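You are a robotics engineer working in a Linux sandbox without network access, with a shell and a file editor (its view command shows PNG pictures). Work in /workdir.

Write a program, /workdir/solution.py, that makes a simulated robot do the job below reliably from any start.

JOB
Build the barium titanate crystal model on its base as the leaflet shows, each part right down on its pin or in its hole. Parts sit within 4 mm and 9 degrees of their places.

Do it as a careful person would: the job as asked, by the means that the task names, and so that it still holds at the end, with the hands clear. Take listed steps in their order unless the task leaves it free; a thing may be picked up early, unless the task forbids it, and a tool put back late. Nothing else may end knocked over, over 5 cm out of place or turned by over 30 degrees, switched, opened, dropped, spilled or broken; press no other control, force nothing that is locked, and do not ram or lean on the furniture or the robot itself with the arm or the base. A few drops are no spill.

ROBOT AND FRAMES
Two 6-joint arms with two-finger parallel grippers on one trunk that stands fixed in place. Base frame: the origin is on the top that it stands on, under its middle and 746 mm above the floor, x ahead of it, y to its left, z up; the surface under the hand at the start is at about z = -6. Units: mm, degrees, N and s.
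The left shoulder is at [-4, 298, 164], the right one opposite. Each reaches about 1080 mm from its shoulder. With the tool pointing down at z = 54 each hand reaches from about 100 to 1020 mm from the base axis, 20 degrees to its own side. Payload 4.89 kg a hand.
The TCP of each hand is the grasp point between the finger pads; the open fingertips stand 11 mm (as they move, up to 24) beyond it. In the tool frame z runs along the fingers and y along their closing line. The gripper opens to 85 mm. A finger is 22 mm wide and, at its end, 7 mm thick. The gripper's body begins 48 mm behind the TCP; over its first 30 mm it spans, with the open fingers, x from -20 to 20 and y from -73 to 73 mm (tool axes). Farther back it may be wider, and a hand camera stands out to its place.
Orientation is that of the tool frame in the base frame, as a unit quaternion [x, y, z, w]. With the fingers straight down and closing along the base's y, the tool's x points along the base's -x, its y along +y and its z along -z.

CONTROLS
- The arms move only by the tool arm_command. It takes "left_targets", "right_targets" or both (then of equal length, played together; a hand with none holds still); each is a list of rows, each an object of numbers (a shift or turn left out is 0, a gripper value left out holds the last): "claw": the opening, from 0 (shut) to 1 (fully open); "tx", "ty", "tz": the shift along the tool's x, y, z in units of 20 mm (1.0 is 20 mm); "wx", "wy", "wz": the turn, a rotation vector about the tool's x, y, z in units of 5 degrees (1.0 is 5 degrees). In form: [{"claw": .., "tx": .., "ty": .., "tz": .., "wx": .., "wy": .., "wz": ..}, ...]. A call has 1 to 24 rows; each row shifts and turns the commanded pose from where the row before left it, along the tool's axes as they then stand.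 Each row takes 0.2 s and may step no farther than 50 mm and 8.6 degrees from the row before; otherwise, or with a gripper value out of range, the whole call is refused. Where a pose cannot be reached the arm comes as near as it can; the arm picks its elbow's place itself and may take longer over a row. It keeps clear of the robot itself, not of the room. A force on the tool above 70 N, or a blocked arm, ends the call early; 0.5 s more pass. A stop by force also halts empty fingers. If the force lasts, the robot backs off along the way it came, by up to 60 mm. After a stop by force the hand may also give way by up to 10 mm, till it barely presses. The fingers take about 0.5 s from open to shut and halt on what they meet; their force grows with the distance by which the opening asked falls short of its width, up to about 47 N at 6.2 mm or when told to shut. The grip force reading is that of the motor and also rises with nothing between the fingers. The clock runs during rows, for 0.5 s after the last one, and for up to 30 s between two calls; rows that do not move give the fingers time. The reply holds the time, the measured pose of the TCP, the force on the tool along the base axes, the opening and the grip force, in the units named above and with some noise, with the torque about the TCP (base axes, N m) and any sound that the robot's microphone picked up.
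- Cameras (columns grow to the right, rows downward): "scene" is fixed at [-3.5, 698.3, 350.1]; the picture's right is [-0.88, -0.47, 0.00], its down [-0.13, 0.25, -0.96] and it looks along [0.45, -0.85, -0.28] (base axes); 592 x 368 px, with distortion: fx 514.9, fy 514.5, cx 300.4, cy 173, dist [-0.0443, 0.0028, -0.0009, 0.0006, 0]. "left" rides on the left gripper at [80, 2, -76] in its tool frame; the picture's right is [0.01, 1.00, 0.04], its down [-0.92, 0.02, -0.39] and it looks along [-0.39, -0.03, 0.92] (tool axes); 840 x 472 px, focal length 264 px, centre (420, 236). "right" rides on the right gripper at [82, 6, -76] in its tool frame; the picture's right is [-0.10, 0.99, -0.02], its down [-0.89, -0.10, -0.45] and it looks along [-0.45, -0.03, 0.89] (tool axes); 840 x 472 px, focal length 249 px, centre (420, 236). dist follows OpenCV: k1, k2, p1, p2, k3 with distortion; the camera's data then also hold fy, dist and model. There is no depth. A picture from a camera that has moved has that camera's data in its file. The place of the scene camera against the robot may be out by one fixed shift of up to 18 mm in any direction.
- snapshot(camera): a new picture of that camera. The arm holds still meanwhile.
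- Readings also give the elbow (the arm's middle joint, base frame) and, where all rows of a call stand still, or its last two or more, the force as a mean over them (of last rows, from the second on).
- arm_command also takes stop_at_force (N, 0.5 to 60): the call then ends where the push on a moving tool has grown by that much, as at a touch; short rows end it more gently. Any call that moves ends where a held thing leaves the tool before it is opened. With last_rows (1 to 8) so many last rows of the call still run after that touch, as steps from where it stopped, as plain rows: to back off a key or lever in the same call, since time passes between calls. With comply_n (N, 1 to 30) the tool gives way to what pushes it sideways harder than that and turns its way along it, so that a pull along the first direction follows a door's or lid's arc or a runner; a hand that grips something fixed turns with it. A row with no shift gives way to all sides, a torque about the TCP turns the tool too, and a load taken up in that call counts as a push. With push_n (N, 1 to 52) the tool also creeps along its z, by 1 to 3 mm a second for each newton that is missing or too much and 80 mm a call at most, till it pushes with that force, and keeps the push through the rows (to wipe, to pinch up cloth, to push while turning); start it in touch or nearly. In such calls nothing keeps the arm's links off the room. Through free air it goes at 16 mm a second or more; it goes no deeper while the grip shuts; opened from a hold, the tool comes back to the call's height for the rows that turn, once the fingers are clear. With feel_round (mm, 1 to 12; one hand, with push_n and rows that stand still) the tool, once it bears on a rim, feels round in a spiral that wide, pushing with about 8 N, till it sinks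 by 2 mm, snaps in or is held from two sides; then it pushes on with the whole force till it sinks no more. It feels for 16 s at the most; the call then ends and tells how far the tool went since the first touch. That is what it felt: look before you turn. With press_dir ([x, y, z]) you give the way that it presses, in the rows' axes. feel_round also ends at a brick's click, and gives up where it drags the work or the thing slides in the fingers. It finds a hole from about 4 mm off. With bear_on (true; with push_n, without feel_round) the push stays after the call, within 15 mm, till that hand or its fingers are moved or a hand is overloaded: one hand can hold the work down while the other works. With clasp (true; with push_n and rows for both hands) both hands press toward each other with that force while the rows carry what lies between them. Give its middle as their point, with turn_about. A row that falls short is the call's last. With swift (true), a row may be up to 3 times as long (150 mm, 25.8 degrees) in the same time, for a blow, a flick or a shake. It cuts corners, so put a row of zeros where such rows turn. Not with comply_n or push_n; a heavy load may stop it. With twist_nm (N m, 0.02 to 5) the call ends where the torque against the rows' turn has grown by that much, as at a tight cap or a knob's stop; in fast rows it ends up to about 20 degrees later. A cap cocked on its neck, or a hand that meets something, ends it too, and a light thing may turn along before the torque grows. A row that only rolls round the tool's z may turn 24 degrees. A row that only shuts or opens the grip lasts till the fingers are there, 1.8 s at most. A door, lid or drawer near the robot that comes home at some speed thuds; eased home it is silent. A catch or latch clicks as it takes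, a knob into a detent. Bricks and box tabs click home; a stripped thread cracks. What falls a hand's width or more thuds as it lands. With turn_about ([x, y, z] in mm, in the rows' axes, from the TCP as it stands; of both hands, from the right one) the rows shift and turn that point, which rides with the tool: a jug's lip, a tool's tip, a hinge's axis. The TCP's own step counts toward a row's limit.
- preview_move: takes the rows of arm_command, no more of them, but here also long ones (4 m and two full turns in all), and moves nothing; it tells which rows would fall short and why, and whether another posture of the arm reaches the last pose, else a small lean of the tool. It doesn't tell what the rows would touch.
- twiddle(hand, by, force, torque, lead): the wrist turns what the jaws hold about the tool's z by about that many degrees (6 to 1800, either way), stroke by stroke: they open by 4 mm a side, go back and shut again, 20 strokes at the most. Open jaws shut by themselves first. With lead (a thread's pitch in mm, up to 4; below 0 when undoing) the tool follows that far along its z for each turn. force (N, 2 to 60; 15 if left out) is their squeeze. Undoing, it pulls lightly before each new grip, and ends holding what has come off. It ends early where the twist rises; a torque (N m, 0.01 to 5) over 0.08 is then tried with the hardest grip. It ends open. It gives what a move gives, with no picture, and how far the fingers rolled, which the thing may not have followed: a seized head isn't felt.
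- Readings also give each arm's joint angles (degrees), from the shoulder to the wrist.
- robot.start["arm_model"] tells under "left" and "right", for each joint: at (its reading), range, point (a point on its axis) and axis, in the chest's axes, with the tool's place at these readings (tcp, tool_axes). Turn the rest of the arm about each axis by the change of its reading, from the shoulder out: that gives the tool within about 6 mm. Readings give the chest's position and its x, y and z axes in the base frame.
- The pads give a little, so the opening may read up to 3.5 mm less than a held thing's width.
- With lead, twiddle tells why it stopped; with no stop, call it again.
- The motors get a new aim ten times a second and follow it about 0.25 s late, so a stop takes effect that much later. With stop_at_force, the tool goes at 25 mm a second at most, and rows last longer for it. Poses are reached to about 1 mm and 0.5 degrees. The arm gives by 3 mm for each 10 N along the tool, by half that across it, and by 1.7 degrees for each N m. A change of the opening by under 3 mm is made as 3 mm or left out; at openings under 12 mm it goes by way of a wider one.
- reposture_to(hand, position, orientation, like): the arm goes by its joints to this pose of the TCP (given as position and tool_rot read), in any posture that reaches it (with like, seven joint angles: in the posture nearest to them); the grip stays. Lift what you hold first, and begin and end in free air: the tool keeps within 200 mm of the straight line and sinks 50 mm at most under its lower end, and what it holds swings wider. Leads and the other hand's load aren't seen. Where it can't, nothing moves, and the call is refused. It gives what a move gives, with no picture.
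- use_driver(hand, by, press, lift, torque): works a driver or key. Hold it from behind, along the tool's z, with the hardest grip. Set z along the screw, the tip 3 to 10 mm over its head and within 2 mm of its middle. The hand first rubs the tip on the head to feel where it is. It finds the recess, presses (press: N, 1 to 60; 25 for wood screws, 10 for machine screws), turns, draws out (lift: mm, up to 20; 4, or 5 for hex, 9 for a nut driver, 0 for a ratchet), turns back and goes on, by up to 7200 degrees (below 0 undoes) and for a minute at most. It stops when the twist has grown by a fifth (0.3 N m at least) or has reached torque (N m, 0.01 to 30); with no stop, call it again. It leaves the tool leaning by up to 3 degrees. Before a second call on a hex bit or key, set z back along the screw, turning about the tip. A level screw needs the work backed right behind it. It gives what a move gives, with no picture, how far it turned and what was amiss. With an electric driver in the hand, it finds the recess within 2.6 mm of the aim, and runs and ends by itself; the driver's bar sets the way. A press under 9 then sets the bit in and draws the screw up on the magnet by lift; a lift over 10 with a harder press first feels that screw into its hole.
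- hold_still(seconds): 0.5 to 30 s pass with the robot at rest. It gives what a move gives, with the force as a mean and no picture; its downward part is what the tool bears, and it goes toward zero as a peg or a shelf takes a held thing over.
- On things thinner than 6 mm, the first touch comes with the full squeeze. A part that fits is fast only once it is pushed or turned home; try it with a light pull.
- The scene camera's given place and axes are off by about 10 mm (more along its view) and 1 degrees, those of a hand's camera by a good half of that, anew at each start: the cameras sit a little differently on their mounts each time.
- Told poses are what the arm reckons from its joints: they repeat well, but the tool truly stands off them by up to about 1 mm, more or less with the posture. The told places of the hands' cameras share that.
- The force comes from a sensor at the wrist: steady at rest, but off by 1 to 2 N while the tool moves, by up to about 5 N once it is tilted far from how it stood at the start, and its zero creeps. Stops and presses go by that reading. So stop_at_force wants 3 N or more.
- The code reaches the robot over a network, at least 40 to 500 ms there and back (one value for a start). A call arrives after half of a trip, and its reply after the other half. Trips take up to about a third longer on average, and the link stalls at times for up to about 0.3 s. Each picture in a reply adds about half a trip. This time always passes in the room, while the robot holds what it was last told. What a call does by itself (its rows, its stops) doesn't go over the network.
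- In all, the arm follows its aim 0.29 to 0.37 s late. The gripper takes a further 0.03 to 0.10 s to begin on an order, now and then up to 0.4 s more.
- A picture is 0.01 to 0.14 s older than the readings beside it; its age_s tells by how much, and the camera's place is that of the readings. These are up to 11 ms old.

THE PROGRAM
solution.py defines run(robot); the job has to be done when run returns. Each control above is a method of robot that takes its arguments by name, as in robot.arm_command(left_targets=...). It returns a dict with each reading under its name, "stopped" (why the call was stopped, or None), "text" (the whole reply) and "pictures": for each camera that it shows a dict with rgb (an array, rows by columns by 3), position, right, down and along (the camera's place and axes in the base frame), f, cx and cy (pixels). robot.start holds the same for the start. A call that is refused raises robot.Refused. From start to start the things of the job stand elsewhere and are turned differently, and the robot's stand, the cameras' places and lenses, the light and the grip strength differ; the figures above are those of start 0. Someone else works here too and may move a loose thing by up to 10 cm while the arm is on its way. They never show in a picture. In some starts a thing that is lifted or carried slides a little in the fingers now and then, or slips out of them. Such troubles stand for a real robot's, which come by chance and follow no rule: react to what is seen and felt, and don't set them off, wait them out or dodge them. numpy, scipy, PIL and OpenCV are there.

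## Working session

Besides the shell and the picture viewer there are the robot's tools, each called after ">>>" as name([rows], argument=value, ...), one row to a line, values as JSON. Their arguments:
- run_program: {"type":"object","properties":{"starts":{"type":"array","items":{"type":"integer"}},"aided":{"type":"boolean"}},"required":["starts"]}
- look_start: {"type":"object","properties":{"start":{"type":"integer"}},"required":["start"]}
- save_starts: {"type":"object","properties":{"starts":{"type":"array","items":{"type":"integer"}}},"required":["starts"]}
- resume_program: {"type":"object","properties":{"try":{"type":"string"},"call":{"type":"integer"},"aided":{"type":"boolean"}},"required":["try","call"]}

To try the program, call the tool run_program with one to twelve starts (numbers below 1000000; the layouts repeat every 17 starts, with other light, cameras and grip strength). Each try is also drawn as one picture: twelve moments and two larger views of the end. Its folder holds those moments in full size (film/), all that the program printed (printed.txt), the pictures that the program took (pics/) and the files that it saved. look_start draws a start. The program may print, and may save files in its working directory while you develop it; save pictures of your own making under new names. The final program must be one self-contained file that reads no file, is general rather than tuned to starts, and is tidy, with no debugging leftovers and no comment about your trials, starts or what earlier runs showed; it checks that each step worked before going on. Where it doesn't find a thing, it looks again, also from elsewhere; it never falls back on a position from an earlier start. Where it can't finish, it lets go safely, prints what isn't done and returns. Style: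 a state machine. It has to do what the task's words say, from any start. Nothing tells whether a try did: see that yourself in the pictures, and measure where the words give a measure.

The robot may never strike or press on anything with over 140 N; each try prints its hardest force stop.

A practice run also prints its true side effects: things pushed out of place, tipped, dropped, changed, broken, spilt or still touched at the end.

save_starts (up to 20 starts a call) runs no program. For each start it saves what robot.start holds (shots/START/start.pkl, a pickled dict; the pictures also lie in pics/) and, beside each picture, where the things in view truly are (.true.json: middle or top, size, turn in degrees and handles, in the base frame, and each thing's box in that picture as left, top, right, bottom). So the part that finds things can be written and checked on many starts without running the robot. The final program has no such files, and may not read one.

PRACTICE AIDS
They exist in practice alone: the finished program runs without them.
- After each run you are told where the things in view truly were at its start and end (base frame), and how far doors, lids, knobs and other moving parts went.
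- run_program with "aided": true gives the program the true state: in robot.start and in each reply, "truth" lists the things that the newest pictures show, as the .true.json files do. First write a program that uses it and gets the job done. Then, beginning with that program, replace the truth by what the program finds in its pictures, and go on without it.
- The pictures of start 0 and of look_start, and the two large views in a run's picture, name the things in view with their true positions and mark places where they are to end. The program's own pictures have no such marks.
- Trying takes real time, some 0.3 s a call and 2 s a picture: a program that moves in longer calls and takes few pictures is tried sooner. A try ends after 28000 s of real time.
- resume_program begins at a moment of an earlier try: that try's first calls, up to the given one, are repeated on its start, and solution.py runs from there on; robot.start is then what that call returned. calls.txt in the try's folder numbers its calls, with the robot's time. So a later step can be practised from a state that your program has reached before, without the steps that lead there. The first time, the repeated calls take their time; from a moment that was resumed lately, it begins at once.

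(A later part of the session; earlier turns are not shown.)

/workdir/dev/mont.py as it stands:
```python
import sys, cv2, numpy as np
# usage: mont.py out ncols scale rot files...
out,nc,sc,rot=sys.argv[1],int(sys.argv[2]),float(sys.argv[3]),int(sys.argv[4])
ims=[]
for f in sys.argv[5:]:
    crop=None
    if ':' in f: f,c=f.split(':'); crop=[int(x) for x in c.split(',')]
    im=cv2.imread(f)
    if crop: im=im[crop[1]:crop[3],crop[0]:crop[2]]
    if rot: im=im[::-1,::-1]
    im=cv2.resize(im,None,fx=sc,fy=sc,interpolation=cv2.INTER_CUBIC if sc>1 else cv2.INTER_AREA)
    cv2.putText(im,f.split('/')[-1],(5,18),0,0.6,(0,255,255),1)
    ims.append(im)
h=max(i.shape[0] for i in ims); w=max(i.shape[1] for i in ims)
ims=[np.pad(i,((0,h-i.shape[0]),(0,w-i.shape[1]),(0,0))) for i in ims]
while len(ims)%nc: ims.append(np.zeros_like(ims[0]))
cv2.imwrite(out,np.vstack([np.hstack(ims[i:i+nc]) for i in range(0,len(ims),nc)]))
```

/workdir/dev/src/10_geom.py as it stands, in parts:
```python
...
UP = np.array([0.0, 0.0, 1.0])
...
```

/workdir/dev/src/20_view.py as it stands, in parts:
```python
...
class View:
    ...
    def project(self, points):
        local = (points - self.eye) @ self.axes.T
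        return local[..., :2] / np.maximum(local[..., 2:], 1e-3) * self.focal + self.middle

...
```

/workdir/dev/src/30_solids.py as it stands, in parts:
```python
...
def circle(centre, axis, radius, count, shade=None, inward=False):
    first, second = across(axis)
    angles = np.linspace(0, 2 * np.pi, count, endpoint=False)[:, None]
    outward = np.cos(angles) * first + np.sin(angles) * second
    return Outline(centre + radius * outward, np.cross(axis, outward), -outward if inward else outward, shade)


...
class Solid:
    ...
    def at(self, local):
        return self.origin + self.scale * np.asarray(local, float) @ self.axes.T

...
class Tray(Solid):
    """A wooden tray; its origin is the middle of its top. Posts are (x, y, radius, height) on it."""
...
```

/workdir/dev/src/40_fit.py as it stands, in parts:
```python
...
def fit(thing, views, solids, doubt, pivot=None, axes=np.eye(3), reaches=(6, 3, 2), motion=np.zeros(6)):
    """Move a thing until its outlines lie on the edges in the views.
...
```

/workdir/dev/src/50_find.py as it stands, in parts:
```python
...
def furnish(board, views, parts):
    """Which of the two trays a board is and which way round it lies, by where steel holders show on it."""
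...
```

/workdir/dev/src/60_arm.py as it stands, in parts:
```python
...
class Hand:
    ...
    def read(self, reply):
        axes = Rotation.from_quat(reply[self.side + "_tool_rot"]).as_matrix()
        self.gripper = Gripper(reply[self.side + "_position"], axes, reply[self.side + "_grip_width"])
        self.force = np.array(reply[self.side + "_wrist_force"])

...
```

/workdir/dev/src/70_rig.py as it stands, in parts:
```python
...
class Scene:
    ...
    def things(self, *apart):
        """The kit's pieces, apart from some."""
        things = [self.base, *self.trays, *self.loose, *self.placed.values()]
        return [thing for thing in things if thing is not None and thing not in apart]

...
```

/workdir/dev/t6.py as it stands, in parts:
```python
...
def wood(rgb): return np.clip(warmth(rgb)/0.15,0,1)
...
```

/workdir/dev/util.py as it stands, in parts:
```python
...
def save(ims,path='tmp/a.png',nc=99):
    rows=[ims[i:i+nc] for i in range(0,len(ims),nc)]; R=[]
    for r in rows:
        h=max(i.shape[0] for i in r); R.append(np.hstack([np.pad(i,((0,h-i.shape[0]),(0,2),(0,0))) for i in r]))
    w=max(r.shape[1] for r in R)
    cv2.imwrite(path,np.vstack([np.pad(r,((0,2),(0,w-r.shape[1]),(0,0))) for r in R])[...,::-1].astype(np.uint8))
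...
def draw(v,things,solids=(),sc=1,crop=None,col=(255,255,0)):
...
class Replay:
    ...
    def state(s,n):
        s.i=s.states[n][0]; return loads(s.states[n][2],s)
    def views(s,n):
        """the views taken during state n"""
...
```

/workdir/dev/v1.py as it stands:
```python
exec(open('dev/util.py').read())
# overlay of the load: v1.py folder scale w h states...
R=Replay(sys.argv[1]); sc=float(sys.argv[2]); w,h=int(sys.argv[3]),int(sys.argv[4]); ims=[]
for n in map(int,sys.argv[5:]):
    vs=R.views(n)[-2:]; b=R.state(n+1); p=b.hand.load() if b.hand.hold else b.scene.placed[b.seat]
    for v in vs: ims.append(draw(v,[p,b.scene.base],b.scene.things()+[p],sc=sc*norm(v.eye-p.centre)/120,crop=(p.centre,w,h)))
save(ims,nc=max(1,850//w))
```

```bash
cd /workdir && sed -n '/^\[177\]/,/^\[186\]/p' runs/008_start12/out.txt | cut -c1-200 | sed 's/ \+/ /g'; sed -n '/^\[80\]/,/^\[85\]/p' runs/008_start14/out.txt | cut -c1-200 | sed 's/ \+/ /g';  grep "tray \[" runs/008_start14/out.txt | head -2; ls runs/008_start12/pics | tail -14 | head -6; python dev/mont.py tmp/a.png 2 0.85 1 runs/008_start12/pics/177* runs/008_start12/pics/185* runs/008_start12/pics/186* runs/008_start14/pics/119*
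```

```text
[177] sighted stalked red ball [ 0.24 -0.37 -0.05] 0.67 82 0.00 [ 0. 0. -1.] 44.90
[177] == GRASP 6 #46 cpu 37
[178] right 12 t 294.40 [ 341.88 -474.67 81.32] err [-0.08 0.17 -0.12] [-0.34 0.23 0. ] F [-0.3 0. 0.7] w 44.80 None 
[179] right 2 t 295.90 [ 341.85 -474.62 81.29] err [-0.05 0.02 0.31] [-0.24 0.16 0. ] F [ 0.3 -0.2 0.8] w 28.40 None 
[180] right 5 t 297.60 [ 341.84 -474.61 109.38] err [-0.04 0.01 -0.58] [ 0.29 -0. -0. ] F [-0.2 -0.1 -0.6] w 28.40 None 
[180] == CARRY 6 #47 cpu 37
[181] left 7 t 300.10 [389.4 143.6 220. ] err [-0.4 0.3 -1.1] [-0.34 -0.34 -0.11] F [0.1 0.3 0. ] w 20.30 None 
[182] right 24 t 305.60 [340.38 -39.7 236.21] err [0.32 0.3 0.49] [ 0.24 0.06 -0.12] F [-0.2 -0.4 -0.1] w 25.60 None 
[183] right 6 t 307.50 [340.38 -39.7 126.21] err [0.32 0.6 0.39] [ 0.24 0.06 -0.12] F [ 0. -0.2 -0.2] w 25.60 None 
[183] == ALIGN 6 #48 cpu 37
[184] left 7 t 310.20 [439.57 89.15 80.45] err [-0.37 0.75 -0.95] [ 0.05 0.05 -0.12] F [-1.8 0.6 -1.9] w 20.30 None 
[186] base [ 0.31 -0.11 0.52] 0.96 138 [ 0.17 -0.65 -0.03] 0.97 125
[80] sighted green ball [-0.19 -0.23 0.07] 0.64 64 0.00 [ 0. 0. -1.] 52.50
[80] == GRASP 2 #16 cpu 22
[81] right 11 t 160.90 [ 374.81 -148.99 34.37] err [ 0.39 -0.31 -0.47] [ 0.11 -0. 0.34] F [ 1.6 -0.4 0.4] w 53.60 None 
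[82] right 2 t 167.10 [ 374.93 -149.08 34.23] err [ 0.27 -0.02 0.87] [-0.03 0. -0.22] F [0.7 0.1 4.5] w 36.90 None 
[83] right 5 t 169.10 [ 375.01 -149.09 62.49] err [-0.31 -0.11 -1.19] [-0.02 0. -0.04] F [0.9 0.3 0.1] w 36.00 None 
[83] == CARRY 2 #17 cpu 22
[84] right 6 t 171.40 [437.12 -57.43 80.51] err [-0.32 0.13 -1.01] [-0.06 0.01 -0.11] F [ 0.4 -0.8 -0.1] w 36.00 None 
[84] == ALIGN 2 #18 cpu 22
[86] base [0.12 0.03 0.03] 0.99 149 [-1.07 1.86 0.79] 0.90 104
[86] load [-1.8 -0.19 -1.35] [ 0.2 -0.23 0.01] 0.60 90
[86] == INSERT 2 #19 cpu 23
[87] right 15 t 176.70 [435.51 -57.35 43.21] err [-0.11 0.55 5.29] [0.43 0.13 0.11] F [1.3 3.4 1.4] w 36.00 stopped in row 15 (right hand): the force on the tool changed by as much as was asked; th
[87] depth0 [-0.11 0.55 3.79]
[88] right 2 t 187.20 [435.4 -56.8 48.5] err [-0.5 -1.6 -3.4] [ 0.34 -0. -0.57] F [0.9 0.9 1.7] w 36.00 stopped in row 2 (right hand): it sank and bears again, or is held from two sides; the comman
[88] depth [-0.61 -1.05 0.39]
[90] base [ 0.29 -0.79 0.08] 0.96 108 [-0.89 0.97 0.7 ] 0.88 97
[90] load [ 0.47 0.44 -0.22] [ 0.39 0.7 -0.01] 0.64 88
[90] offset [-0.85 0.68 0.53] 0.91
[90] == RELEASE 2 #20 cpu 23
[91] right 2 t 190.30 [434.9 -58.4 45.1] err [ 0. 0.1 -0.1] [0. 0. 0.] F [0.4 0. 0.8] w 52.40 None 
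[92] right 5 t 192.30 [434.9 -58.37 100.07] err [ 0.1 -0.03 -0.37] [-0. -0. -0.] F [ 0.7 0.3 -0.2] w 52.40 None 
[94] base [-0.13 -0.02 -0.17] 0.98 163 [-1.18 1.7 0.59] 0.88 99
[94] stayed 0.71 104
[94] offset [-0.14 -0.32 0.11] 0.39
[94] == APPROACH 3 #21 cpu 24
[95] right 8 t 196.60 [ 279.67 -220.56 169.08] err [0.13 0.76 0.52] [-0.34 -0.11 -0.11] F [0.2 0.7 0.7] w 52.40 None 
[96] sighted green ball [-0.83 8.57 0.01] 0.81 64 0.00 [ 0. 0. -1.] 52.50
[97] right 4 t 198.90 [ 278.84 -211.99 88.97] err [-0.54 -0.11 0.33] [ 0. 0. -0.11] F [0.8 0. 1.3] w 52.40 None 
[98] sighted green ball [ 0.29 -0.09 0.05] 0.86 64 0.00 [ 0. 0. -1.] 52.50
[98] == GRASP 3 #22 cpu 24
[99] right 12 t 203.60 [ 279.13 -212.08 34.02] err [ 0.57 -0.12 0.28] [ 0.11 0. -0.11] F [-0.1 -0.1 1.5] w 52.40 None 
[100] right 2 t 205.90 [ 279.3 -212.12 34.1 ] err [0.6 0.02 0.5 ] [ 0.08 -0.11 -0.08] F [ 0.4 -0.1 4.1] w 36.00 None 
[101] right 5 t 208.20 [ 279.48 -212.11 62.25] err [ 0.02 -0.19 -0.55] [ 0.06 0.03 -0.06] F [1.4 1.3 0. ] w 36.00 None 
[101] == CARRY 3 #23 cpu 24
[102] right 16 t 212.50 [340.27 83.16 80.3 ] err [-0.77 0.94 -0.2 ] [-0.18 0.24 0.46] F [1.1 0. 0.1] w 36.00 None 
[102] == ALIGN 3 #24 cpu 24
[103] left 8 t 215.70 [499.27 155.31 143.77] err [ 0.03 -0.11 0.63] [ 0.25 -0.02 -0.14] F [0.1 1.3 0.3] w 20.50 None 
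[105] base [ 0.28 -0.54 0.36] 0.98 124 [-0.5 1.4 1.35] 0.99 156
[105] load [-0.53 -0.09 -0.2 ] [-0.35 0.21 0. ] 0.69 91
[105] == INSERT 3 #25 cpu 25
[106] right 15 t 221.00 [339.91 82.89 44.46] err [-0.51 -0.09 1.74] [-0.18 -0.24 -0.12] F [ 1.4 -2.1 4.6] w 36.00 None 
[106] depth0 [-0.51 -0.09 0.24]
[106] depth [-0.51 -0.09 0.24]
[108] base [-0.16 0.22 -0.2 ] 1.00 98 [-0.89 2.12 1.15] 0.98 131
[108] load [ 1.29 0.5 -0.55] [-0.43 0.8 0.01] 0.67 90
[108] offset [-1.32 0.03 1. ] 0.62
[108] == RELEASE 3 #26 cpu 26
[109] right 2 t 224.70 [339.4 82.8 46.2] err [ 0. -0.1 0. ] [0.11 0.11 0. ] F [0.4 0.7 0.8] w 52.40 None 
[110] right 5 t 226.70 [339.4 82.77 101.2 ] err [-0.1 0.23 -2.1 ] [0.08 0.08 0. ] F [ 0.8 -0.2 -0.1] w 52.40 None 
[112] base [ 0.16 0.06 -0.21] 0.97 150 [-0.73 1.81 1.36] 0.99 158
[112] stayed 0.70 128
[112] offset [-0.27 0.2 -0.1 ] 0.36
[112] == APPROACH 4 #27 cpu 26
[113] right 13 t 232.00 [ 308.01 -377.37 169.03] err [ 1.99 0.77 -2.13] [ 0.34 0.34 -0. ] F [1. 0.6 0.7] w 52.40 None 
[114] sighted green ball [ 0.63 3.75 -0. ] 0.23 64 0.00 [ 0. 0. -1.] 52.50
[114] !! the green ball is no longer where it was
[114] == RECOVER 4 #28 cpu 27
[114] == SURVEY 4 #29 cpu 27
[115] right 6 t 234.90 [ 387.33 -229.28 166.1 ] err [ 0.87 0.88 -2.2 ] [-0.27 0.3 0.21] F [0.8 0. 0.5] w 85.00 None 
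[117] right 8 t 238.10 [ 219.69 -281.98 178.34] err [ 0.91 -0.02 -1.34] [-0.21 -0.09 0.13] F [ 1.3 -0.2 0.2] w 85.00 None 
[119] right 7 t 241.10 [ 356.73 -410.46 178.34] err [ 0.47 0.06 -1.44] [0.21 0.09 0.03] F [ 0.2 -0.1 0.6] w 85.00 None 
[121] right 8 t 244.20 [ 452.77 -336.19 178.34] err [ 0.23 0.29 -0.84] [0.08 0.15 0.4 ] F [ 0.6 -0.3 0. ] w 85.00 None 
[122] shaft blue centre ball [ 427.01 -351.47 17.48] 0.57 368
[122] rod [ 373.57 -350.36 5.55] 0.18 444
[122] tray [ 345.6 -266.65 4.34] 0.39 266
[122] [('RodTray', np.float64(-178.2864343460165)), ('Tray', np.float64(-17.07324385465197))] 
 green ball [ 212.52 -340.22 3.71] 2.0 
 green ball [ 310.69 -368.04 3.93] 1.8 
 green ball [ 259.91 -280. 3.7 ] 1.9 
 green ball [ 326.44 -287.35 20.59] 90.0 
 drilled red ball [ 392.29 -369.92 3.83] 1.2 
 blue centre ball [ 367.52 -351.4 11.4 ] 84.7
[122] == APPROACH 4 #30 cpu 32
[123] right 13 t 253.00 [ 310.78 -367.51 169.03] err [-0.28 0.31 0.07] [-0.11 -0. -0.11] F [1.1 0.5 0.9] w 52.40 None 
[124] sighted green ball [-0.18 0.06 -0.01] 0.86 64 0.00 [ 0. 0. -1.] 52.50
[125] right 4 t 255.50 [ 310.6 -367.45 88.76] err [-0.1 0.05 -0.26] [-0.11 -0. -0. ] F [ 1.2 -0.1 1.5] w 52.40 None 
[126] sighted green ball [0.12 0.08 0.07] 0.77 64 0.00 [ 0. 0. -1.] 52.50
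[126] == GRASP 4 #31 cpu 32
[127] right 11 t 260.00 [ 310.72 -367.36 33.82] err [0.18 0.16 0.08] [-0.11 -0. -0. ] F [ 0.8 -0.4 1.3] w 52.40 None 
[128] right 2 t 262.30 [ 310.77 -367.32 33.85] err [0.13 0.22 0.25] [ 0.15 -0.11 0. ] F [ 1.2 -0.4 1.2] w 35.60 None 
[129] right 5 t 264.40 [ 310.81 -367.25 61.92] err [ 0.19 0.15 -0.12] [ 0.1 -0.08 0. ] F [ 0.9 -0.1 0.2] w 35.60 None 
[129] == CARRY 4 #32 cpu 32
[130] right 17 t 268.90 [317.36 -36.53 79.95] err [-0.26 -0.07 -0.05] [ 0.18 -0.2 -0.12] F [ 1. -0.3 -0.2] w 35.60 None 
[130] == ALIGN 4 #33 cpu 32
[131] left 6 t 271.50 [472.65 30.78 95.19] err [-0.15 -1.08 0.21] [ 0.06 -0.31 -0.03] F [0.4 1.2 0.5] w 20.50 None 
[133] base [-0.03 0.04 0.08] 1.00 96 [-0.68 1.13 0.99] 0.99 154
[133] load [-0.01 0.21 -0.28] [-0.59 -0.13 0. ] 0.76 86
[133] == INSERT 4 #34 cpu 33
[134] right 15 t 276.80 [317.36 -36.33 43.74] err [-0.16 -0.07 1.66] [-0.37 -0.1 -0. ] F [ 1.2 -4.8 6.3] w 35.60 None 
[134] depth0 [-0.16 -0.07 0.16]
[134] depth [-0.16 -0.07 0.16]
[136] base [0.02 0.08 0.07] 1.00 58 [-0.7 1.21 0.96] 0.98 140
[136] load [ 1.17 0.56 -0.76] [-0.38 0.55 0.01] 0.77 88
[136] offset [-1.12 0.13 0.84] 0.45
[136] == RELEASE 4 #35 cpu 33
[137] right 2 t 280.60 [317.2 -36.4 45.4] err [ 0. 0. -0.1] [-0. -0. 0.] F [0.1 0.7 1.7] w 51.10 None 
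[138] right 5 t 282.70 [317.2 -36.4 100.37] err [ 0.2 0.5 -0.87] [0.34 0.11 0. ] F [ 0.4 -0.5 0.4] w 51.10 None 
[140] base [-0.14 0.08 -0.2 ] 0.98 123 [-0.7 1.15 0.83] 0.96 148
[140] stayed 0.65 112
[140] offset [ 0.19 0.25 -0.59] 0.72
[140] == APPROACH 5 #36 cpu 34
[141] right 6 t 286.40 [ 389.4 -143.6 220. ] err [ 0.3 0. -1.7] [ 0.46 0.11 -0.11] F [1.1 0.2 1.2] w 51.10 None 
[142] left 9 t 289.20 [256.29 167.61 168.97] err [-0.79 -0.81 -0.07] [-0.34 0. 0.34] F [ 0.6 0.1 -0.1] w 46.50 None 
[143] sighted stalked red ball [1.4 0.04 0. ] 0.63 81 0.00 [ 0. 0. -1.] 46.42
[143] == GRASP 5 #37 cpu 34
[144] left 13 t 294.80 [257.69 167.58 88.72] err [-0.39 -0.48 -0.22] [-0.11 0.23 0.23] F [0.5 0.4 0.2] w 46.50 None 
[145] left 2 t 296.50 [257.57 167.44 88.65] err [-0.17 -0.34 0.15] [-0.08 0.05 0.16] F [0.4 0.5 0.4] w 30.10 None 
[146] left 5 t 298.50 [257.52 167.34 116.7 ] err [-0.12 -0.24 -0.2 ] [-0.06 0.03 0.11] F [ 0.4 0.3 -0.9] w 30.10 None 
[146] == CARRY 5 #38 cpu 34
[147] right 5 t 300.70 [ 320.46 -201.45 220. ] err [ 0.34 -0.55 -1.5 ] [ 0.46 0.11 -0.11] F [1.2 0.2 1. ] w 51.10 None 
[148] left 18 t 305.30 [447.59 0.59 133.12] err [ 0.11 -0.49 0.08] [-0. -0.08 0. ] F [0.7 0.6 0.1] w 30.10 None 
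[148] == ALIGN 5 #39 cpu 34
[149] right 7 t 308.20 [ 490.26 -142.39 97.61] err [ 0.34 0.39 -0.51] [ 0.01 0.3 -0. ] F [-0.4 0.5 1.2] w 20.50 None 
[151] base [-0.64 0.48 1.51] 0.97 158 [0.14 0.04 0.37] 0.96 118
[151] load [0.2 0.77 0.71] [-0.7 0.03 0. ] 0.72 163
[151] == INSERT 5 #40 cpu 35
[152] left 14 t 313.40 [447.09 1.36 101.85] err [ 0.01 -0.16 0.25] [ 0.12 -0.28 0. ] F [0.3 0.6 2.5] w 30.10 None 
[152] depth0 [ 0.01 -0.16 -1.25]
[152] depth [ 0.01 -0.16 -1.25]
[154] base [-0. -0.04 -0.04] 0.98 146 [ 0.82 -0.43 -1.09] 0.98 107
[154] load [ 0.41 0. -0.15] [-0.06 0.17 -0. ] 0.77 128
[154] offset [-0.08 -0.05 -1.06] 0.21
[154] == RELEASE 5 #41 cpu 36
[155] left 2 t 316.60 [447.1 1.2 102.1] err [ 0. 0.1 -1. ] [-0.11 -0. -0. ] F [0.4 0.6 0.5] w 45.90 None 
[156] left 5 t 318.60 [447.1 1.23 156.8 ] err [ 0.2 0.07 -0.3 ] [-0.08 -0. -0. ] F [ 0. 0.4 -0.5] w 45.90 None 
[158] base [ 0.17 -0.01 -0.14] 0.99 160 [ 0.84 -0.4 -1.02] 0.98 107
[158] stayed 0.75 175
[158] offset [ 0.06 -0.11 0.46] 0.34
[158] == APPROACH 6 #42 cpu 36
[159] left 8 t 322.90 [314.25 187.51 170.29] err [ 0.35 -0.01 -0.19] [-0.23 0.11 -0.11] F [ 0.6 0. -0.4] w 45.90 None 
[160] sighted stalked red ball [ 1.25 0.02 -0. ] 0.51 81 0.00 [ 0. 0. -1.] 46.42
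[160] == GRASP 6 #43 cpu 36
[161] left 13 t 328.60 [315.47 187.55 90.69] err [0.63 0.55 0.51] [-0.11 0.11 -0.11] F [0.7 0.5 0. ] w 45.90 None 
[162] left 2 t 330.40 [315.66 187.71 90.84] err [0.44 0.29 0.56] [-0.08 0.08 -0.08] F [0.6 0.6 0. ] w 30.10 None 
[163] left 5 t 332.40 [315.79 187.8 119.01] err [-0.49 0. 0.29] [-0.06 0.06 -0.06] F [ 0.2 0.5 -0.6] w 30.10 None 
[163] == CARRY 6 #44 cpu 36
[164] left 9 t 335.30 [399.46 72.99 135.09] err [-0.06 0.01 -0.19] [0.03 0.23 0. ] F [ 0.2 0.4 -0.1] w 30.10 None 
[164] == ALIGN 6 #45 cpu 36
[166] base [-0.62 0.12 0.27] 0.95 151 [ 0.64 -0.42 -0.89] 0.98 107
[166] load [-0.12 1.06 -0.42] [-0.81 -0.54 0.01] 0.66 172
[166] == INSERT 6 #46 cpu 37
[167] left 14 t 341.00 [399.53 73.23 101.42] err [ 0.07 -0.43 1.28] [ 0.15 -0.08 -0. ] F [-0.3 1.1 5.3] w 30.10 None 
[167] depth0 [ 0.07 -0.43 -0.22]
[167] depth [ 0.07 -0.43 -0.22]
[169] base [ 0.45 0.03 -0.07] 0.95 130 [ 1.28 -0.49 -1.21] 0.99 106
[169] load [ 0.16 0.28 -0.87] [ 0. 0.24 -0. ] 0.68 158
[169] offset [-0.29 -0.08 0.71] 0.23
[169] == RELEASE 6 #47 cpu 38
[170] left 2 t 344.60 [399.6 72.8 102.7] err [0. 0. 0.] [-0. 0. -0.] F [0.2 0.5 0.9] w 45.90 None 
[171] left 5 t 346.60 [399.6 72.8 157.7] err [-0.3 0. -1.6] [-0. -0. -0.] F [ 0.5 0.3 -0.2] w 45.90 None 
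[173] base [-0.37 0.01 0.02] 0.99 154 [ 0.84 -0.53 -1.12] 0.99 105
[173] stayed 0.72 172
[173] offset [-0.28 -0.33 0.23] 0.68
[173] == APPROACH 7 #48 cpu 39
[174] left 5 t 350.30 [374.65 188.8 170.51] err [-0.05 0.4 -1.01] [0.2 0.26 0.06] F [0.5 0.6 0. ] w 45.90 None 
[175] sighted stalked red ball [1.46 0.93 0. ] 0.51 80 15.00 [ 0. 0. -1.] 46.42
[175] == GRASP 7 #49 cpu 39
[176] left 13 t 355.90 [376.14 189.7 89.66] err [ 0.36 0.3 -0.96] [ 0.03 -0.23 0.17] F [0.7 0.2 0.6] w 45.90 None 
[177] left 2 t 358.20 [376.25 189.79 89.37] err [ 0.25 0.31 -0.37] [ 0.02 -0.16 0.12] F [0.5 0.6 0.3] w 30.10 None 
[178] left 5 t 360.30 [376.33 189.88 117.26] err [ 0.27 0.32 -0.46] [ 0.01 -0.11 0.09] F [ 0.8 0.5 -0.5] w 30.10 None 
[178] == CARRY 7 #50 cpu 39
[179] left 21 t 365.70 [376.26 -46.52 133.93] err [-0.66 0.02 -0.63] [-0.29 0.32 -0.17] F [0.9 0.4 0.5] w 30.10 None 
[179] == ALIGN 7 #51 cpu 39
[181] base [ 0.32 -0.47 -0.01] 0.91 139 [ 1.16 -0.58 -1.05] 0.99 99
[181] load [ 1.2 0.03 -1.21] [ 0.08 -0.19 -0. ] 0.62 161
[181] == INSERT 7 #52 cpu 40
[182] left 14 t 371.30 [378.09 -47.14 99.21] err [-0.49 0.14 0.79] [ 0.2 -0.09 -0. ] F [0.4 0.8 3.3] w 30.10 None 
[182] depth0 [-0.49 0.14 -0.71]
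[182] depth [-0.49 0.14 -0.71]
[183] right 4 t 373.60 [ 477.71 -182.48 82.65] err [-0.01 0.48 -0.75] [-0.06 -0.12 -0.13] F [0.8 0.8 1.3] w 20.50 None 
[185] base [ 0.26 0.28 -0.07] 0.93 124 [ 0.51 -0.13 -1.11] 0.93 119
[185] load [-0.3 0.31 -0.67] [-0.22 0.3 0. ] 0.59 144
[185] offset [-0.16 0.13 0.03] 0.46
[185] == RELEASE 7 #53 cpu 40
[186] left 2 t 376.40 [377.6 -47. 100. ] err [-0.1 -0.1 -1.6] [-0.11 -0. -0. ] F [0.8 0.5 0.2] w 45.90 None 
[187] left 5 t 378.40 [377.57 -47.03 154.52] err [-0.17 0.23 -0.92] [-0.08 -0. -0. ] F [ 0.3 0.7 -0.8] w 45.90 None 
[189] base [-0.13 -0.13 0.38] 0.99 143 [ 0.24 -0.31 -1.03] 0.95 131
[189] stayed 0.70 178
[189] offset [-0.17 0.27 0.25] 0.58
[189] == APPROACH 8 #54 cpu 41
[189] !! no stalked red ball is within reach
[189] == RECOVER 8 #55 cpu 41
[189] == SURVEY 8 #56 cpu 41
[190] left 6 t 382.20 [466. 79.32 220. ] err [ 0.1 0.38 -0.9 ] [-0. -0.11 0. ] F [0.1 0.4 0.1] w 45.90 None 
[191] right 6 t 384.40 [ 423.84 -128.66 166.1 ] err [-0.84 -0.44 -0.4 ] [-0.04 -0.05 0.19] F [1.7 0.1 1.1] w 85.00 None 
[193] right 8 t 387.60 [ 256.2 -181.36 178.34] err [ 0.9 -0.84 -2.04] [ 0.11 0.04 -0.08] F [1.4 0.6 1. ] w 85.00 None {'the right forearm leant on something, up to 62 N': '', 'hardest press of bas
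[195] right 8 t 390.70 [ 391.81 -365.82 184.42] err [ 0.19 -0.38 0.28] [0.12 0.29 0.08] F [0.9 0.8 0.4] w 85.00 None {'the right forearm leant on something, up to 59 N': '', 'hardest press of base, 
[197] right 8 t 393.90 [ 489.28 -235.58 178.34] err [ 0.22 0.18 -0.34] [-0.24 -0.18 0.16] F [ 0.9 -0.3 0.4] w 85.00 None {'hardest press of base, trunk or arm so far': '62 N'}
[198] shaft blue centre ball [ 426.7 -351.38 17.66] 0.00 0
[198] tray [ 345.6 -266.51 4.34] 0.41 241
[198] [('RodTray', np.float64(-178.2864343460165)), ('Tray', np.float64(-17.07324385465197))] 
 green ball [ 260.31 -280.06 4.27] 1.6 
 green ball [ 343.14 -169.5 7.62] 35.2 
 green ball [ 325.09 -286.68 21.06] 90.0 
 green ball [ 213.16 -340.71 3.77] 2.7 
 drilled red ball [ 392.05 -370.51 3.92] 0.5
[198] == SURVEY 8 #57 cpu 46
[199] left 13 t 402.10 [486.1 340.65 178.34] err [ 0.8 -0.35 -1.84] [-0.16 0.23 0.08] F [ 0.5 -0.1 -0.3] w 84.90 None {'hardest press of base, trunk or arm so far': '62 N'}
[201] left 8 t 405.30 [388.62 210.4 184.42] err [ 0.08 0.5 -1.42] [-0.15 0.06 -0.29] F [ 0.4 0.7 -0.7] w 84.90 None {'hardest press of base, trunk or arm so far': '62 N'}
[203] left 8 t 408.60 [253.01 394.86 178.34] err [ 0.19 -0.06 -0.94] [ 0.19 -0.17 -0.08] F [ 0.7 0.1 -0.5] w 84.90 None {'hardest press of base, trunk or arm so far': '62 N'}
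[205] left 8 t 411.80 [420.66 447.56 166.1 ] err [ 0.34 -0.16 -0.5 ] [-0.07 0.3 -0.15] F [-0.1 0.6 -0.4] w 84.90 None {'hardest press of base, trunk or arm so far': '62 N'}
[206] shaft stalked red ball [436.09 190.04 83.07] 0.43 182
[206] frame 0.73 886
[206] rod [420.11 244.81 5.69] 0.66 469
[206] rod [386.09 245.23 5.74] 0.65 448
[206] rod [311.88 253.19 8.04] 0.56 470
[206] rod [264.44 243.46 6.26] 0.64 327
[206] tray [341.18 299.67 4.34] 0.78 218
[206] [('RodTray', np.float64(-178.36757610477696)), ('Tray', np.float64(-17.07324385465197))] 
 stalked red ball [434.27 190.27 6.81] 1.4 
 square frame [341.78 367.6 18.12] 0.8 
 corner rod [420.11 244.81 5.69] 0.1 
 corner rod [386.09 245.23 5.74] 0.2 
 corner rod [311.88 253.19 8.04] 0.1 
 corner rod [264.44 243.46 6.26] 0.3
[206] == APPROACH 8 #58 cpu 50
[207] left 8 t 418.90 [436.11 190.06 170.81] err [ 0.29 -0.36 -0.71] [ 0.23 -0.03 0.05] F [ 0.2 1. -0.3] w 46.80 None {'hardest press of base, trunk or arm so far': '62 N'}
[208] sighted stalked red ball [0.55 0.68 0.01] 0.70 83 -15.00 [ 0. 0. -1.] 46.42
[208] == GRASP 8 #59 cpu 50
[209] left 13 t 424.50 [436.65 190.75 90.55] err [-0.15 0.15 0.15] [ 0.1 -0.13 0.05] F [0.4 0.4 0. ] w 46.80 None {'hardest press of base, trunk or arm so far': '62 N'}
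[210] left 2 t 426.80 [436.61 190.79 90.59] err [-0.11 0.01 0.31] [-0.16 -0.06 0.04] F [0.3 0.4 0.1] w 30.10 None {'hardest press of base, trunk or arm so far': '62 N'}
[211] left 5 t 429.60 [436.58 190.8 118.69] err [-0.28 0.1 -0.49] [-0.11 -0.04 0.03] F [ 0. 0.2 -1.4] w 30.10 None {'hardest press of base, trunk or arm so far': '62 N'}
[211] == CARRY 8 #60 cpu 50
[212] left 18 t 434.30 [327.42 23.92 135.23] err [-0.02 0.18 0.07] [-0.22 0.24 -0.28] F [ 0.3 0.3 -0.4] w 30.10 None {'hardest press of base, trunk or arm so far': '62 N'}
[212] == ALIGN 8 #61 cpu 50
[213] right 14 t 438.70 [ 434.15 -110.05 86.9 ] err [0.15 0.15 0.4 ] [ 0.17 -0.06 -0.03] F [0.2 0. 1.4] w 20.50 None {'hardest press of base, trunk or arm so far': '62 N'}
[215] base [-0.24 0.17 -0.17] 1.00 108 [ 0.54 -0.05 -1.6 ] 0.95 120
[215] load [-0.71 0.67 -0.93] [-0.51 -1.13 0.01] 0.53 167
[215] == INSERT 8 #62 cpu 51
[216] left 14 t 443.90 [328.14 24.19 100.61] err [0.36 0.31 1.59] [ 0.06 -0.2 -0. ] F [0.3 0.9 3.9] w 30.10 None {'hardest press of base, trunk or arm so far': '62 N'}
[216] depth0 [0.36 0.31 0.09]
[216] depth [0.36 0.31 0.09]
[218] base [-0.03 -0.06 0.03] 0.97 116 [ 0.78 -0.21 -1.36] 0.96 117
[218] load [ 0.24 -0.02 -0.77] [ 0.12 -0.24 0. ] 0.65 145
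[218] offset [0.09 0.48 0.82] 0.44
[218] == RELEASE 8 #63 cpu 52
[219] left 2 t 447.60 [328.5 24.5 102.2] err [0.1 0. 0. ] [-0. -0.11 0. ] F [ 0.4 0.5 -0.2] w 45.90 None {'hardest press of base, trunk or arm so far': '62 N'}
[220] left 5 t 449.60 [328.53 24.5 157.2 ] err [ 0.17 -0.1 -2.1 ] [ 0. 0.26 -0. ] F [ 0.4 0.5 -0.9] w 45.90 None {'hardest press of base, trunk or arm so far': '62 N'}
[222] base [ 0.14 -0.19 -0.07] 0.99 140 [ 0.83 -0.18 -1.38] 0.95 117
[222] stayed 0.67 178
[222] offset [ 0.32 -0.01 0.4 ] 0.73
[222] == APPROACH 9 #64 cpu 53
[222] !! no blue centre ball is within reach
[222] == RECOVER 9 #65 cpu 53
[222] == SURVEY 9 #66 cpu 53
[223] right 7 t 453.80 [ 423.84 -128.66 166.1 ] err [-0.04 0.46 0.2 ] [0.08 0.19 0.18] F [0.9 0.5 0.7] w 84.90 None {'hardest press of base, trunk or arm so far': '62 N'}
[225] left 6 t 456.60 [389.4 143.6 220. ] err [-0.6 0.9 -1.3] [ 0. 0. -0.23] F [ 0.4 0.3 -0.2] w 45.90 None {'hardest press of base, trunk or arm so far': '62 N'}
[226] right 8 t 459.20 [ 256.2 -181.36 178.34] err [ 0.3 -0.74 -1.44] [-0.13 0.32 -0.33] F [2. 0.1 0.6] w 84.90 None {'the right forearm leant on something, up to 67 N': '', 'hardest press of bas
[228] right 8 t 462.40 [ 391.81 -365.82 184.42] err [ 0.59 -0.18 0.98] [ 0.14 -0.07 0.18] F [0.5 0.4 0.5] w 84.90 None {'the right forearm leant on something, up to 68 N': '', 'hardest press of bas
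[230] right 8 t 465.50 [ 489.28 -235.58 178.34] err [-0.58 0.38 0.06] [0.08 0.15 0.16] F [ 0.7 -0.2 0.1] w 84.90 None {'hardest press of base, trunk or arm so far': '68 N'}
[231] shaft blue centre ball [ 426.58 -351.31 17.52] 0.00 0
[231] tray [ 345.99 -266.52 4.34] 0.39 244
[231] [('RodTray', np.float64(-178.36757610477696)), ('Tray', np.float64(-17.07324385465197))] 
 green ball [ 260.25 -279.86 3.93] 1.9 
 green ball [ 342.98 -169.23 7.65] 35.6 
 green ball [ 212.53 -340.46 3.2 ] 2.3 
 green ball [ 324.91 -286.56 20.91] 90.0 
 drilled red ball [ 391.81 -370.51 3.71] 0.3
[231] == SURVEY 9 #67 cpu 57
[232] left 13 t 473.80 [485.94 340.84 178.34] err [-0.94 -0.04 -1.94] [0. 0.07 0.32] F [ 0.2 0.3 -0.1] w 84.90 None {'hardest press of base, trunk or arm so far': '68 N'}
[234] left 8 t 476.90 [388.47 210.6 184.42] err [-0.57 0.5 -0.72] [ 0.06 0.14 -0.03] F [ 0.7 0.6 -0.7] w 85.00 None {'hardest press of base, trunk or arm so far': '68 N'}
[236] left 8 t 480.10 [252.86 395.06 178.34] err [ 0.04 -0.46 -0.44] [ 0.19 -0.17 -0.08] F [ 0.5 -0.1 -0.4] w 84.90 None {'hardest press of base, trunk or arm so far': '68 N'}
[238] left 8 t 483.30 [420.5 447.76 166.1 ] err [-0.6 0.24 -0.9 ] [-0.16 0.19 0.08] F [-0.2 0.6 -0.5] w 85.00 None {'hardest press of base, trunk or arm so far': '68 N'}
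[239] frame 0.73 886
[239] rod [420.05 244.87 5.47] 0.66 469
[239] rod [386.26 245.04 5.49] 0.66 449
[239] rod [311.93 252.89 8.01] 0.55 470
[239] rod [264.61 243.29 6.33] 0.66 327
[239] tray [341.16 299.76 4.34] 0.76 220
[239] [('RodTray', np.float64(-178.3683552467797)), ('Tray', np.float64(-17.07324385465197))] 
 square frame [341.8 367.56 18.07] 0.7 
 corner rod [420.05 244.87 5.47] 0.2 
 corner rod [386.26 245.04 5.49] 0.1 
 corner rod [311.93 252.89 8.01] 0.0 
 corner rod [264.61 243.29 6.33] 0.3
[239] == APPROACH 9 #68 cpu 61
[239] !! no blue centre ball is within reach
[239] == RECOVER 9 #69 cpu 61
[239] == SURVEY 9 #70 cpu 61
[240] right 8 t 490.00 [ 310.76 -105.83 160.57] err [-0.36 0.53 -0.37] [-0.19 -0.27 -0.03] F [1.1 0.3 0.6] w 84.90 None {'hardest press of base, trunk or arm so far': '68 N'}
[242] right 14 t 494.40 [ 260.13 -384.63 178.34] err [ 0.47 -0.07 -0.54] [ 0.11 -0.04 -0.03] F [ 0.9 1.2 -0.3] w 84.90 None {'hardest press of base, trunk or arm so far': '68 N'}
[244] right 13 t 498.60 [ 476. -350. 178.34] err [ 0.4 -0.1 0.16] [ 0.06 -0.38 0.03] F [1.3 0.3 1.1] w 84.90 None {'hardest press of base, trunk or arm so far': '68 N'}
[246] right 8 t 501.70 [ 485.47 -171.4 158.14] err [ 0.23 -0.1 -0.74] [-0.03 -0.22 0.2 ] F [ 0.5 -0.1 1.2] w 84.90 None {'hardest press of base, trunk or arm so far': '68 N'}
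[247] shaft blue centre ball [ 426.44 -351.48 17.7 ] 0.00 0
[247] tray [ 345.27 -268.05 4.34] 0.51 231
[247] [('RodTray', np.float64(-178.3683552467797)), ('BallTray', np.float64(-15.966209640860395))] 
 green ball [ 211.64 -340.01 5.09] 3.4 
 green ball [ 259.88 -279.64 4.21] 0.7 
 green ball [ 343.18 -169.38 7.93] 36.0 
 drilled red ball [ 392.18 -369.79 3.83] 2.4
[247] == SURVEY 9 #71 cpu 66
[248] left 14 t 510.40 [482.12 271.06 178.34] err [-0.32 0.14 -0.04] [-0.24 0.08 -0.08] F [ 0.4 1.3 -0.2] w 84.90 None {'hardest press of base, trunk or arm so far': '68 N'}
[250] left 7 t 513.30 [416.16 145.01 146.82] err [-0.16 -0.21 -0.02] [-0.1 0.29 0.17] F [-0.5 0.2 -2.1] w 84.90 None {'hardest press of base, trunk or arm so far': '68 N'}
[252] left 9 t 516.70 [256.78 191.89 178.34] err [ 0.12 -0.29 0.66] [-0.11 0.04 -0.18] F [ 0.7 0.4 -0.7] w 84.90 None {'hardest press of base, trunk or arm so far': '68 N'}
[254] left 8 t 519.90 [346.16 429.66 178.34] err [-0.06 0.24 0.36] [-0.11 0. 0.11] F [-0.1 0.3 -0.3] w 84.90 None {'hardest press of base, trunk or arm so far': '68 N'}
[255] frame 0.65 839
[255] rod [386.61 245.55 5.59] 0.65 474
[255] rod [311.78 252.98 8.08] 0.57 476
[255] rod [420.69 245.09 5.34] 0.61 426
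[255] rod [264.54 243.4 5.98] 0.57 470
[255] tray [341.16 299.68 4.34] 0.80 247
[255] [('RodTray', np.float64(-178.2773152158329)), ('BallTray', np.float64(-15.966209640860395))] 
 square frame [342.01 367.72 17.59] 0.3 
 corner rod [386.61 245.55 5.59] 0.2 
 corner rod [311.78 252.98 8.08] 0.1 
 corner rod [420.69 245.09 5.34] 0.2 
 corner rod [264.54 243.4 5.98] 0.2
[255] == APPROACH 9 #72 cpu 70
[255] !! no blue centre ball is within reach
[255] == RECOVER 9 #73 cpu 70
[255] == SURVEY 9 #74 cpu 70
[256] right 4 t 526.00 [ 441.69 -122.25 148.4 ] err [-0.29 0.25 -0. ] [-0.04 -0.06 0.1 ] F [2. 0.3 0.4] w 84.90 None {'hardest press of base, trunk or arm so far': '68 N'}
[258] right 9 t 529.40 [ 296.65 -107.24 166.1 ] err [-0.15 0.04 0.5 ] [-0.07 -0.18 -0.07] F [ 2. -0.2 1.3] w 84.90 None {'hardest press of base, trunk or arm so far': '68 N'}
[260] right 9 t 532.70 [ 329.27 -382.95 178.77] err [-0.07 0.45 0.13] [ 0. -0.03 -0.34] F [1.1 0.3 0.8] w 84.90 None {'hardest press of base, trunk or arm so far': '68 N'}
[262] right 8 t 535.90 [ 493.06 -329.83 172.39] err [ 0.04 0.03 -0.49] [-0.06 0.4 0.03] F [1.5 0. 0.6] w 84.90 None {'hardest press of base, trunk or arm so far': '68 N'}
[263] shaft blue centre ball [ 426.33 -351.24 17.89] 0.00 0
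[263] tray [ 345.53 -267.58 4.34] 0.46 238
[263] [('RodTray', np.float64(-178.2773152158329)), ('BallTray', np.float64(-15.966209640860395))] 
 green ball [ 213.2 -339.51 4.27] 2.0 
 green ball [ 260.04 -279.34 4.21] 0.8 
 green ball [ 343.24 -169.4 7.78] 35.3 
 green ball [ 325.98 -287.27 20.79] 90.0 
 drilled red ball [ 391.93 -369.81 4.1 ] 1.3
[263] == SURVEY 9 #75 cpu 76
[264] left 8 t 544.20 [488.95 237.9 172.39] err [-0.15 -0.2 -0.19] [ 0.15 -0.13 -0.07] F [ 0.2 1.2 -0.3] w 84.90 None {'hardest press of base, trunk or arm so far': '68 N'}
[266] left 8 t 547.40 [325.15 184.78 178.77] err [-0.25 0.62 0.23] [ 0.11 -0.03 0. ] F [-0.1 0.4 -0.3] w 84.90 None {'hardest press of base, trunk or arm so far': '68 N'}
[268] left 8 t 550.60 [325.15 414.59 178.77] err [-0.45 0.21 0.13] [-0. 0.08 0.11] F [ 0.1 0.5 -0.2] w 84.90 None {'hardest press of base, trunk or arm so far': '68 N'}
[270] left 8 t 553.90 [488.95 361.46 172.39] err [0.05 0.14 0.01] [-0.18 0.12 -0.14] F [ 0.5 0.6 -0.4] w 84.90 None {'hardest press of base, trunk or arm so far': '68 N'}
[271] frame 0.67 875
[271] rod [420.13 245. 5.63] 0.69 464
[271] rod [386.49 245.36 5.76] 0.63 472
[271] rod [311.83 253.36 8.55] 0.54 470
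[271] rod [264.51 243.66 5.82] 0.51 367
[271] tray [341.13 299.79 4.34] 0.94 237
[271] [('RodTray', np.float64(-178.35407306211923)), ('BallTray', np.float64(-15.966209640860395))] 
 square frame [341.73 367.69 17.73] 0.4 
 corner rod [420.13 245. 5.63] 0.2 
 corner rod [386.49 245.36 5.76] 0.2 
 corner rod [311.83 253.36 8.55] 0.1 
 corner rod [264.51 243.66 5.82] 0.6
[271] == APPROACH 9 #76 cpu 80
[271] !! no blue centre ball is within reach
[271] == RECOVER 9 #77 cpu 80
[271] == SURVEY 9 #78 cpu 80
[272] right 8 t 560.70 [ 424.6 -119.95 166.1 ] err [-0.2 0.15 -0.5 ] [-0.05 0.19 0.08] F [ 1.4 -0.3 1.2] w 84.90 None {'hardest press of base, trunk or arm so far': '68 N'}
[274] right 8 t 564.00 [ 256.95 -172.66 178.34] err [ 3.75 0.96 -0.74] [ 0.21 0.09 -1.1 ] F [2.1 0. 0.4] w 84.90 stopped in row 8 (right hand): the arm was blocked (forearm on something outside); 
[274] !! the right arm was stopped on its way
[274] == FINISH 9 #79 cpu 80
[275] left 8 t 566.70 [340. 260. 330.] err [-0.4 1.2 0.5] [-0.23 0. 0.11] F [ 0.6 0.8 -0.8] w 85.00 None {'hardest press of base, trunk or arm so far': '68 N', 'stops so far': 1}
[276] right 8 t 569.30 [ 340. -340. 330.] err [-0.6 0.8 -0.1] [-0.11 -0.23 0. ] F [ 1. -0.1 0.3] w 84.90 None {'hardest press of base, trunk or arm so far': '68 N', 'stops so far': 1}
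[276] real 683.56
[31] tray [ 345.33 -277.68    4.34] 0.42 224
[39] tray [341.33 299.47   4.34] 0.93 229
223_right.json
223_right.png
226_left.json
226_left.png
227_right.json
227_right.png[ WARN:0@0.007] global loadsave.cpp:275 findDecoder imread_('runs/008_start12/pics/177*'): can't open/read file: check file path/integrity
Traceback (most recent call last):
  File "/workdir/dev/mont.py", line 10, in <module>
    if rot: im=im[::-1,::-1]
               ~~^^^^^^^^^^^
TypeError: 'NoneType' object is not subscriptable
```

View /workdir/tmp/a.png

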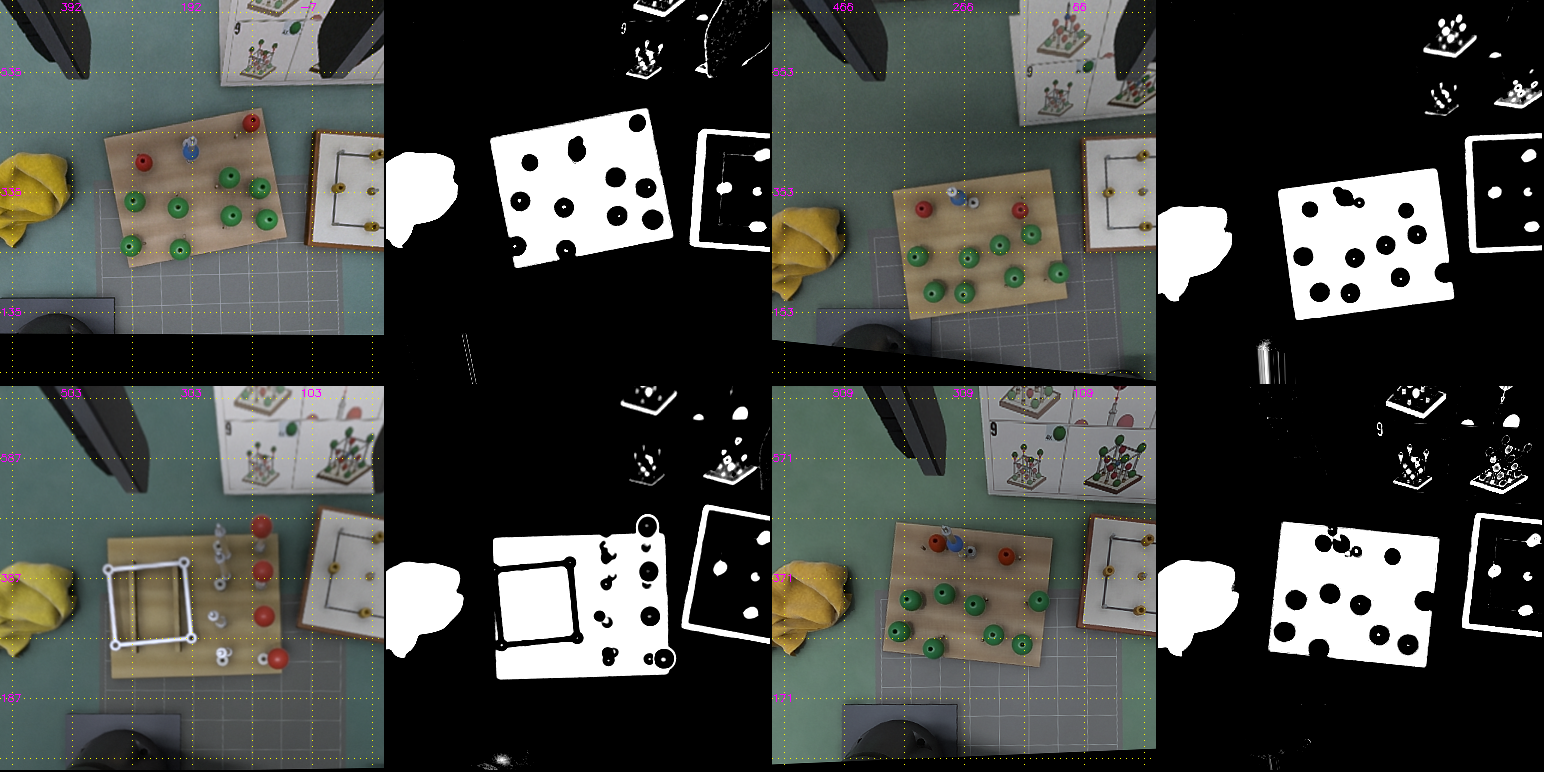

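```bash
cd /workdir
python dev/v1.py runs/008_start12 1.6 200 200 48 51
```

```text
(no output)
```

View /workdir/tmp/a.png

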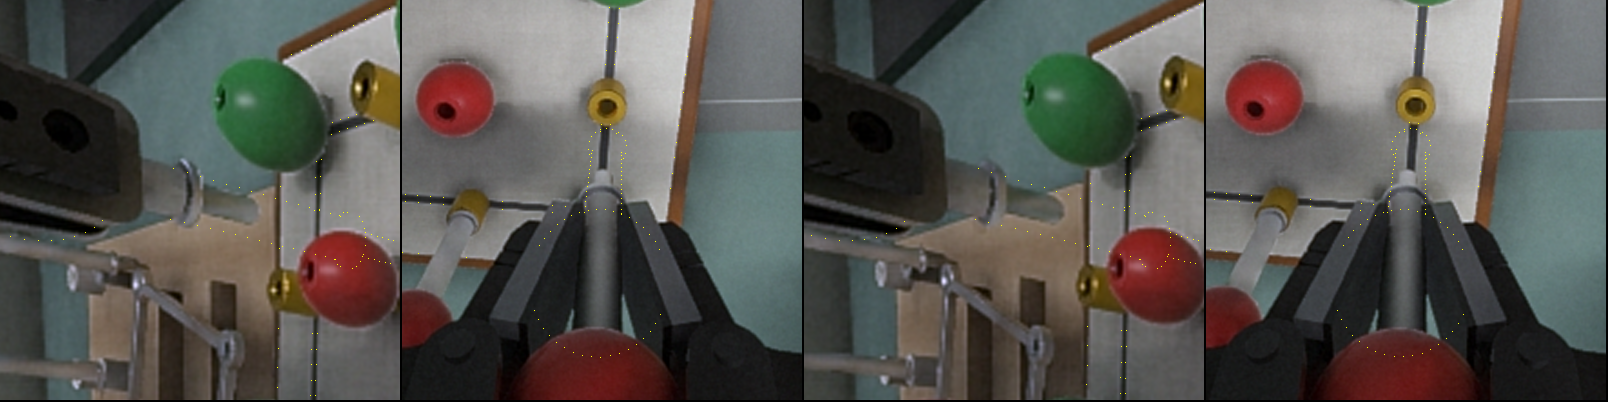

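```bash
cd /workdir
cat > dev/t19.py <<'E'
exec(open('dev/util.py').read())
ims=[]
for f,n in (('008_start12',2),('008_start14',1),('008_start3',2),('008_start0',2)):
    R=Replay('runs/'+f); vs=R.views(n); b=R.state(n+1); t=b.scene.trays[2-n]; out=[]
    for ds in (.97,.98,.99,1,1.01,1.02,1.03):
        F=fit(Tray(t.origin,t.axes,t.scale*ds),vs,b.scene.things(t),[10,10,0,0,0,3],reaches=(8,4,2.5,2)); out.append(F.support)
    print(f,t.scale,np.array(out))
    t=furnish(fit(Tray(t.origin,t.axes,t.scale),vs,b.scene.things(t),[10,10,0,0,0,3],reaches=(8,4,2.5,2)).thing,vs,b.scene.loose)
    v=vs[0]; im=draw(v,[t],b.scene.loose,sc=2)
    for x,y,r,h in t.posts:
        for z in (0,h): cv2.circle(im,tuple(((v.project(t.at([x,y,z]))+.5)*2).astype(int).tolist()),1,(255,0,255),-1)
    c=(v.project(t.origin)*2).astype(int); im=np.pad(im,((400,400),(400,400),(0,0)))[c[1]+100:c[1]+740,c[0]+20:c[0]+780]; ims.append(im)
save(ims[:2],nc=2)
E
python dev/t19.py
```

```text
008_start12 0.9633181800510192 [0.44 0.45 0.93 0.38 0.5  0.49 0.46]
008_start14 1.0139593640579343 [0.49 0.48 0.87 0.42 0.55 0.48 0.48]
008_start3 0.9411348254113218 [0.49 0.48 0.62 0.85 0.58 0.47 0.47]
008_start0 0.9768428239796197 [0.47 0.48 0.82 0.64 0.48 0.49 0.47]
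```

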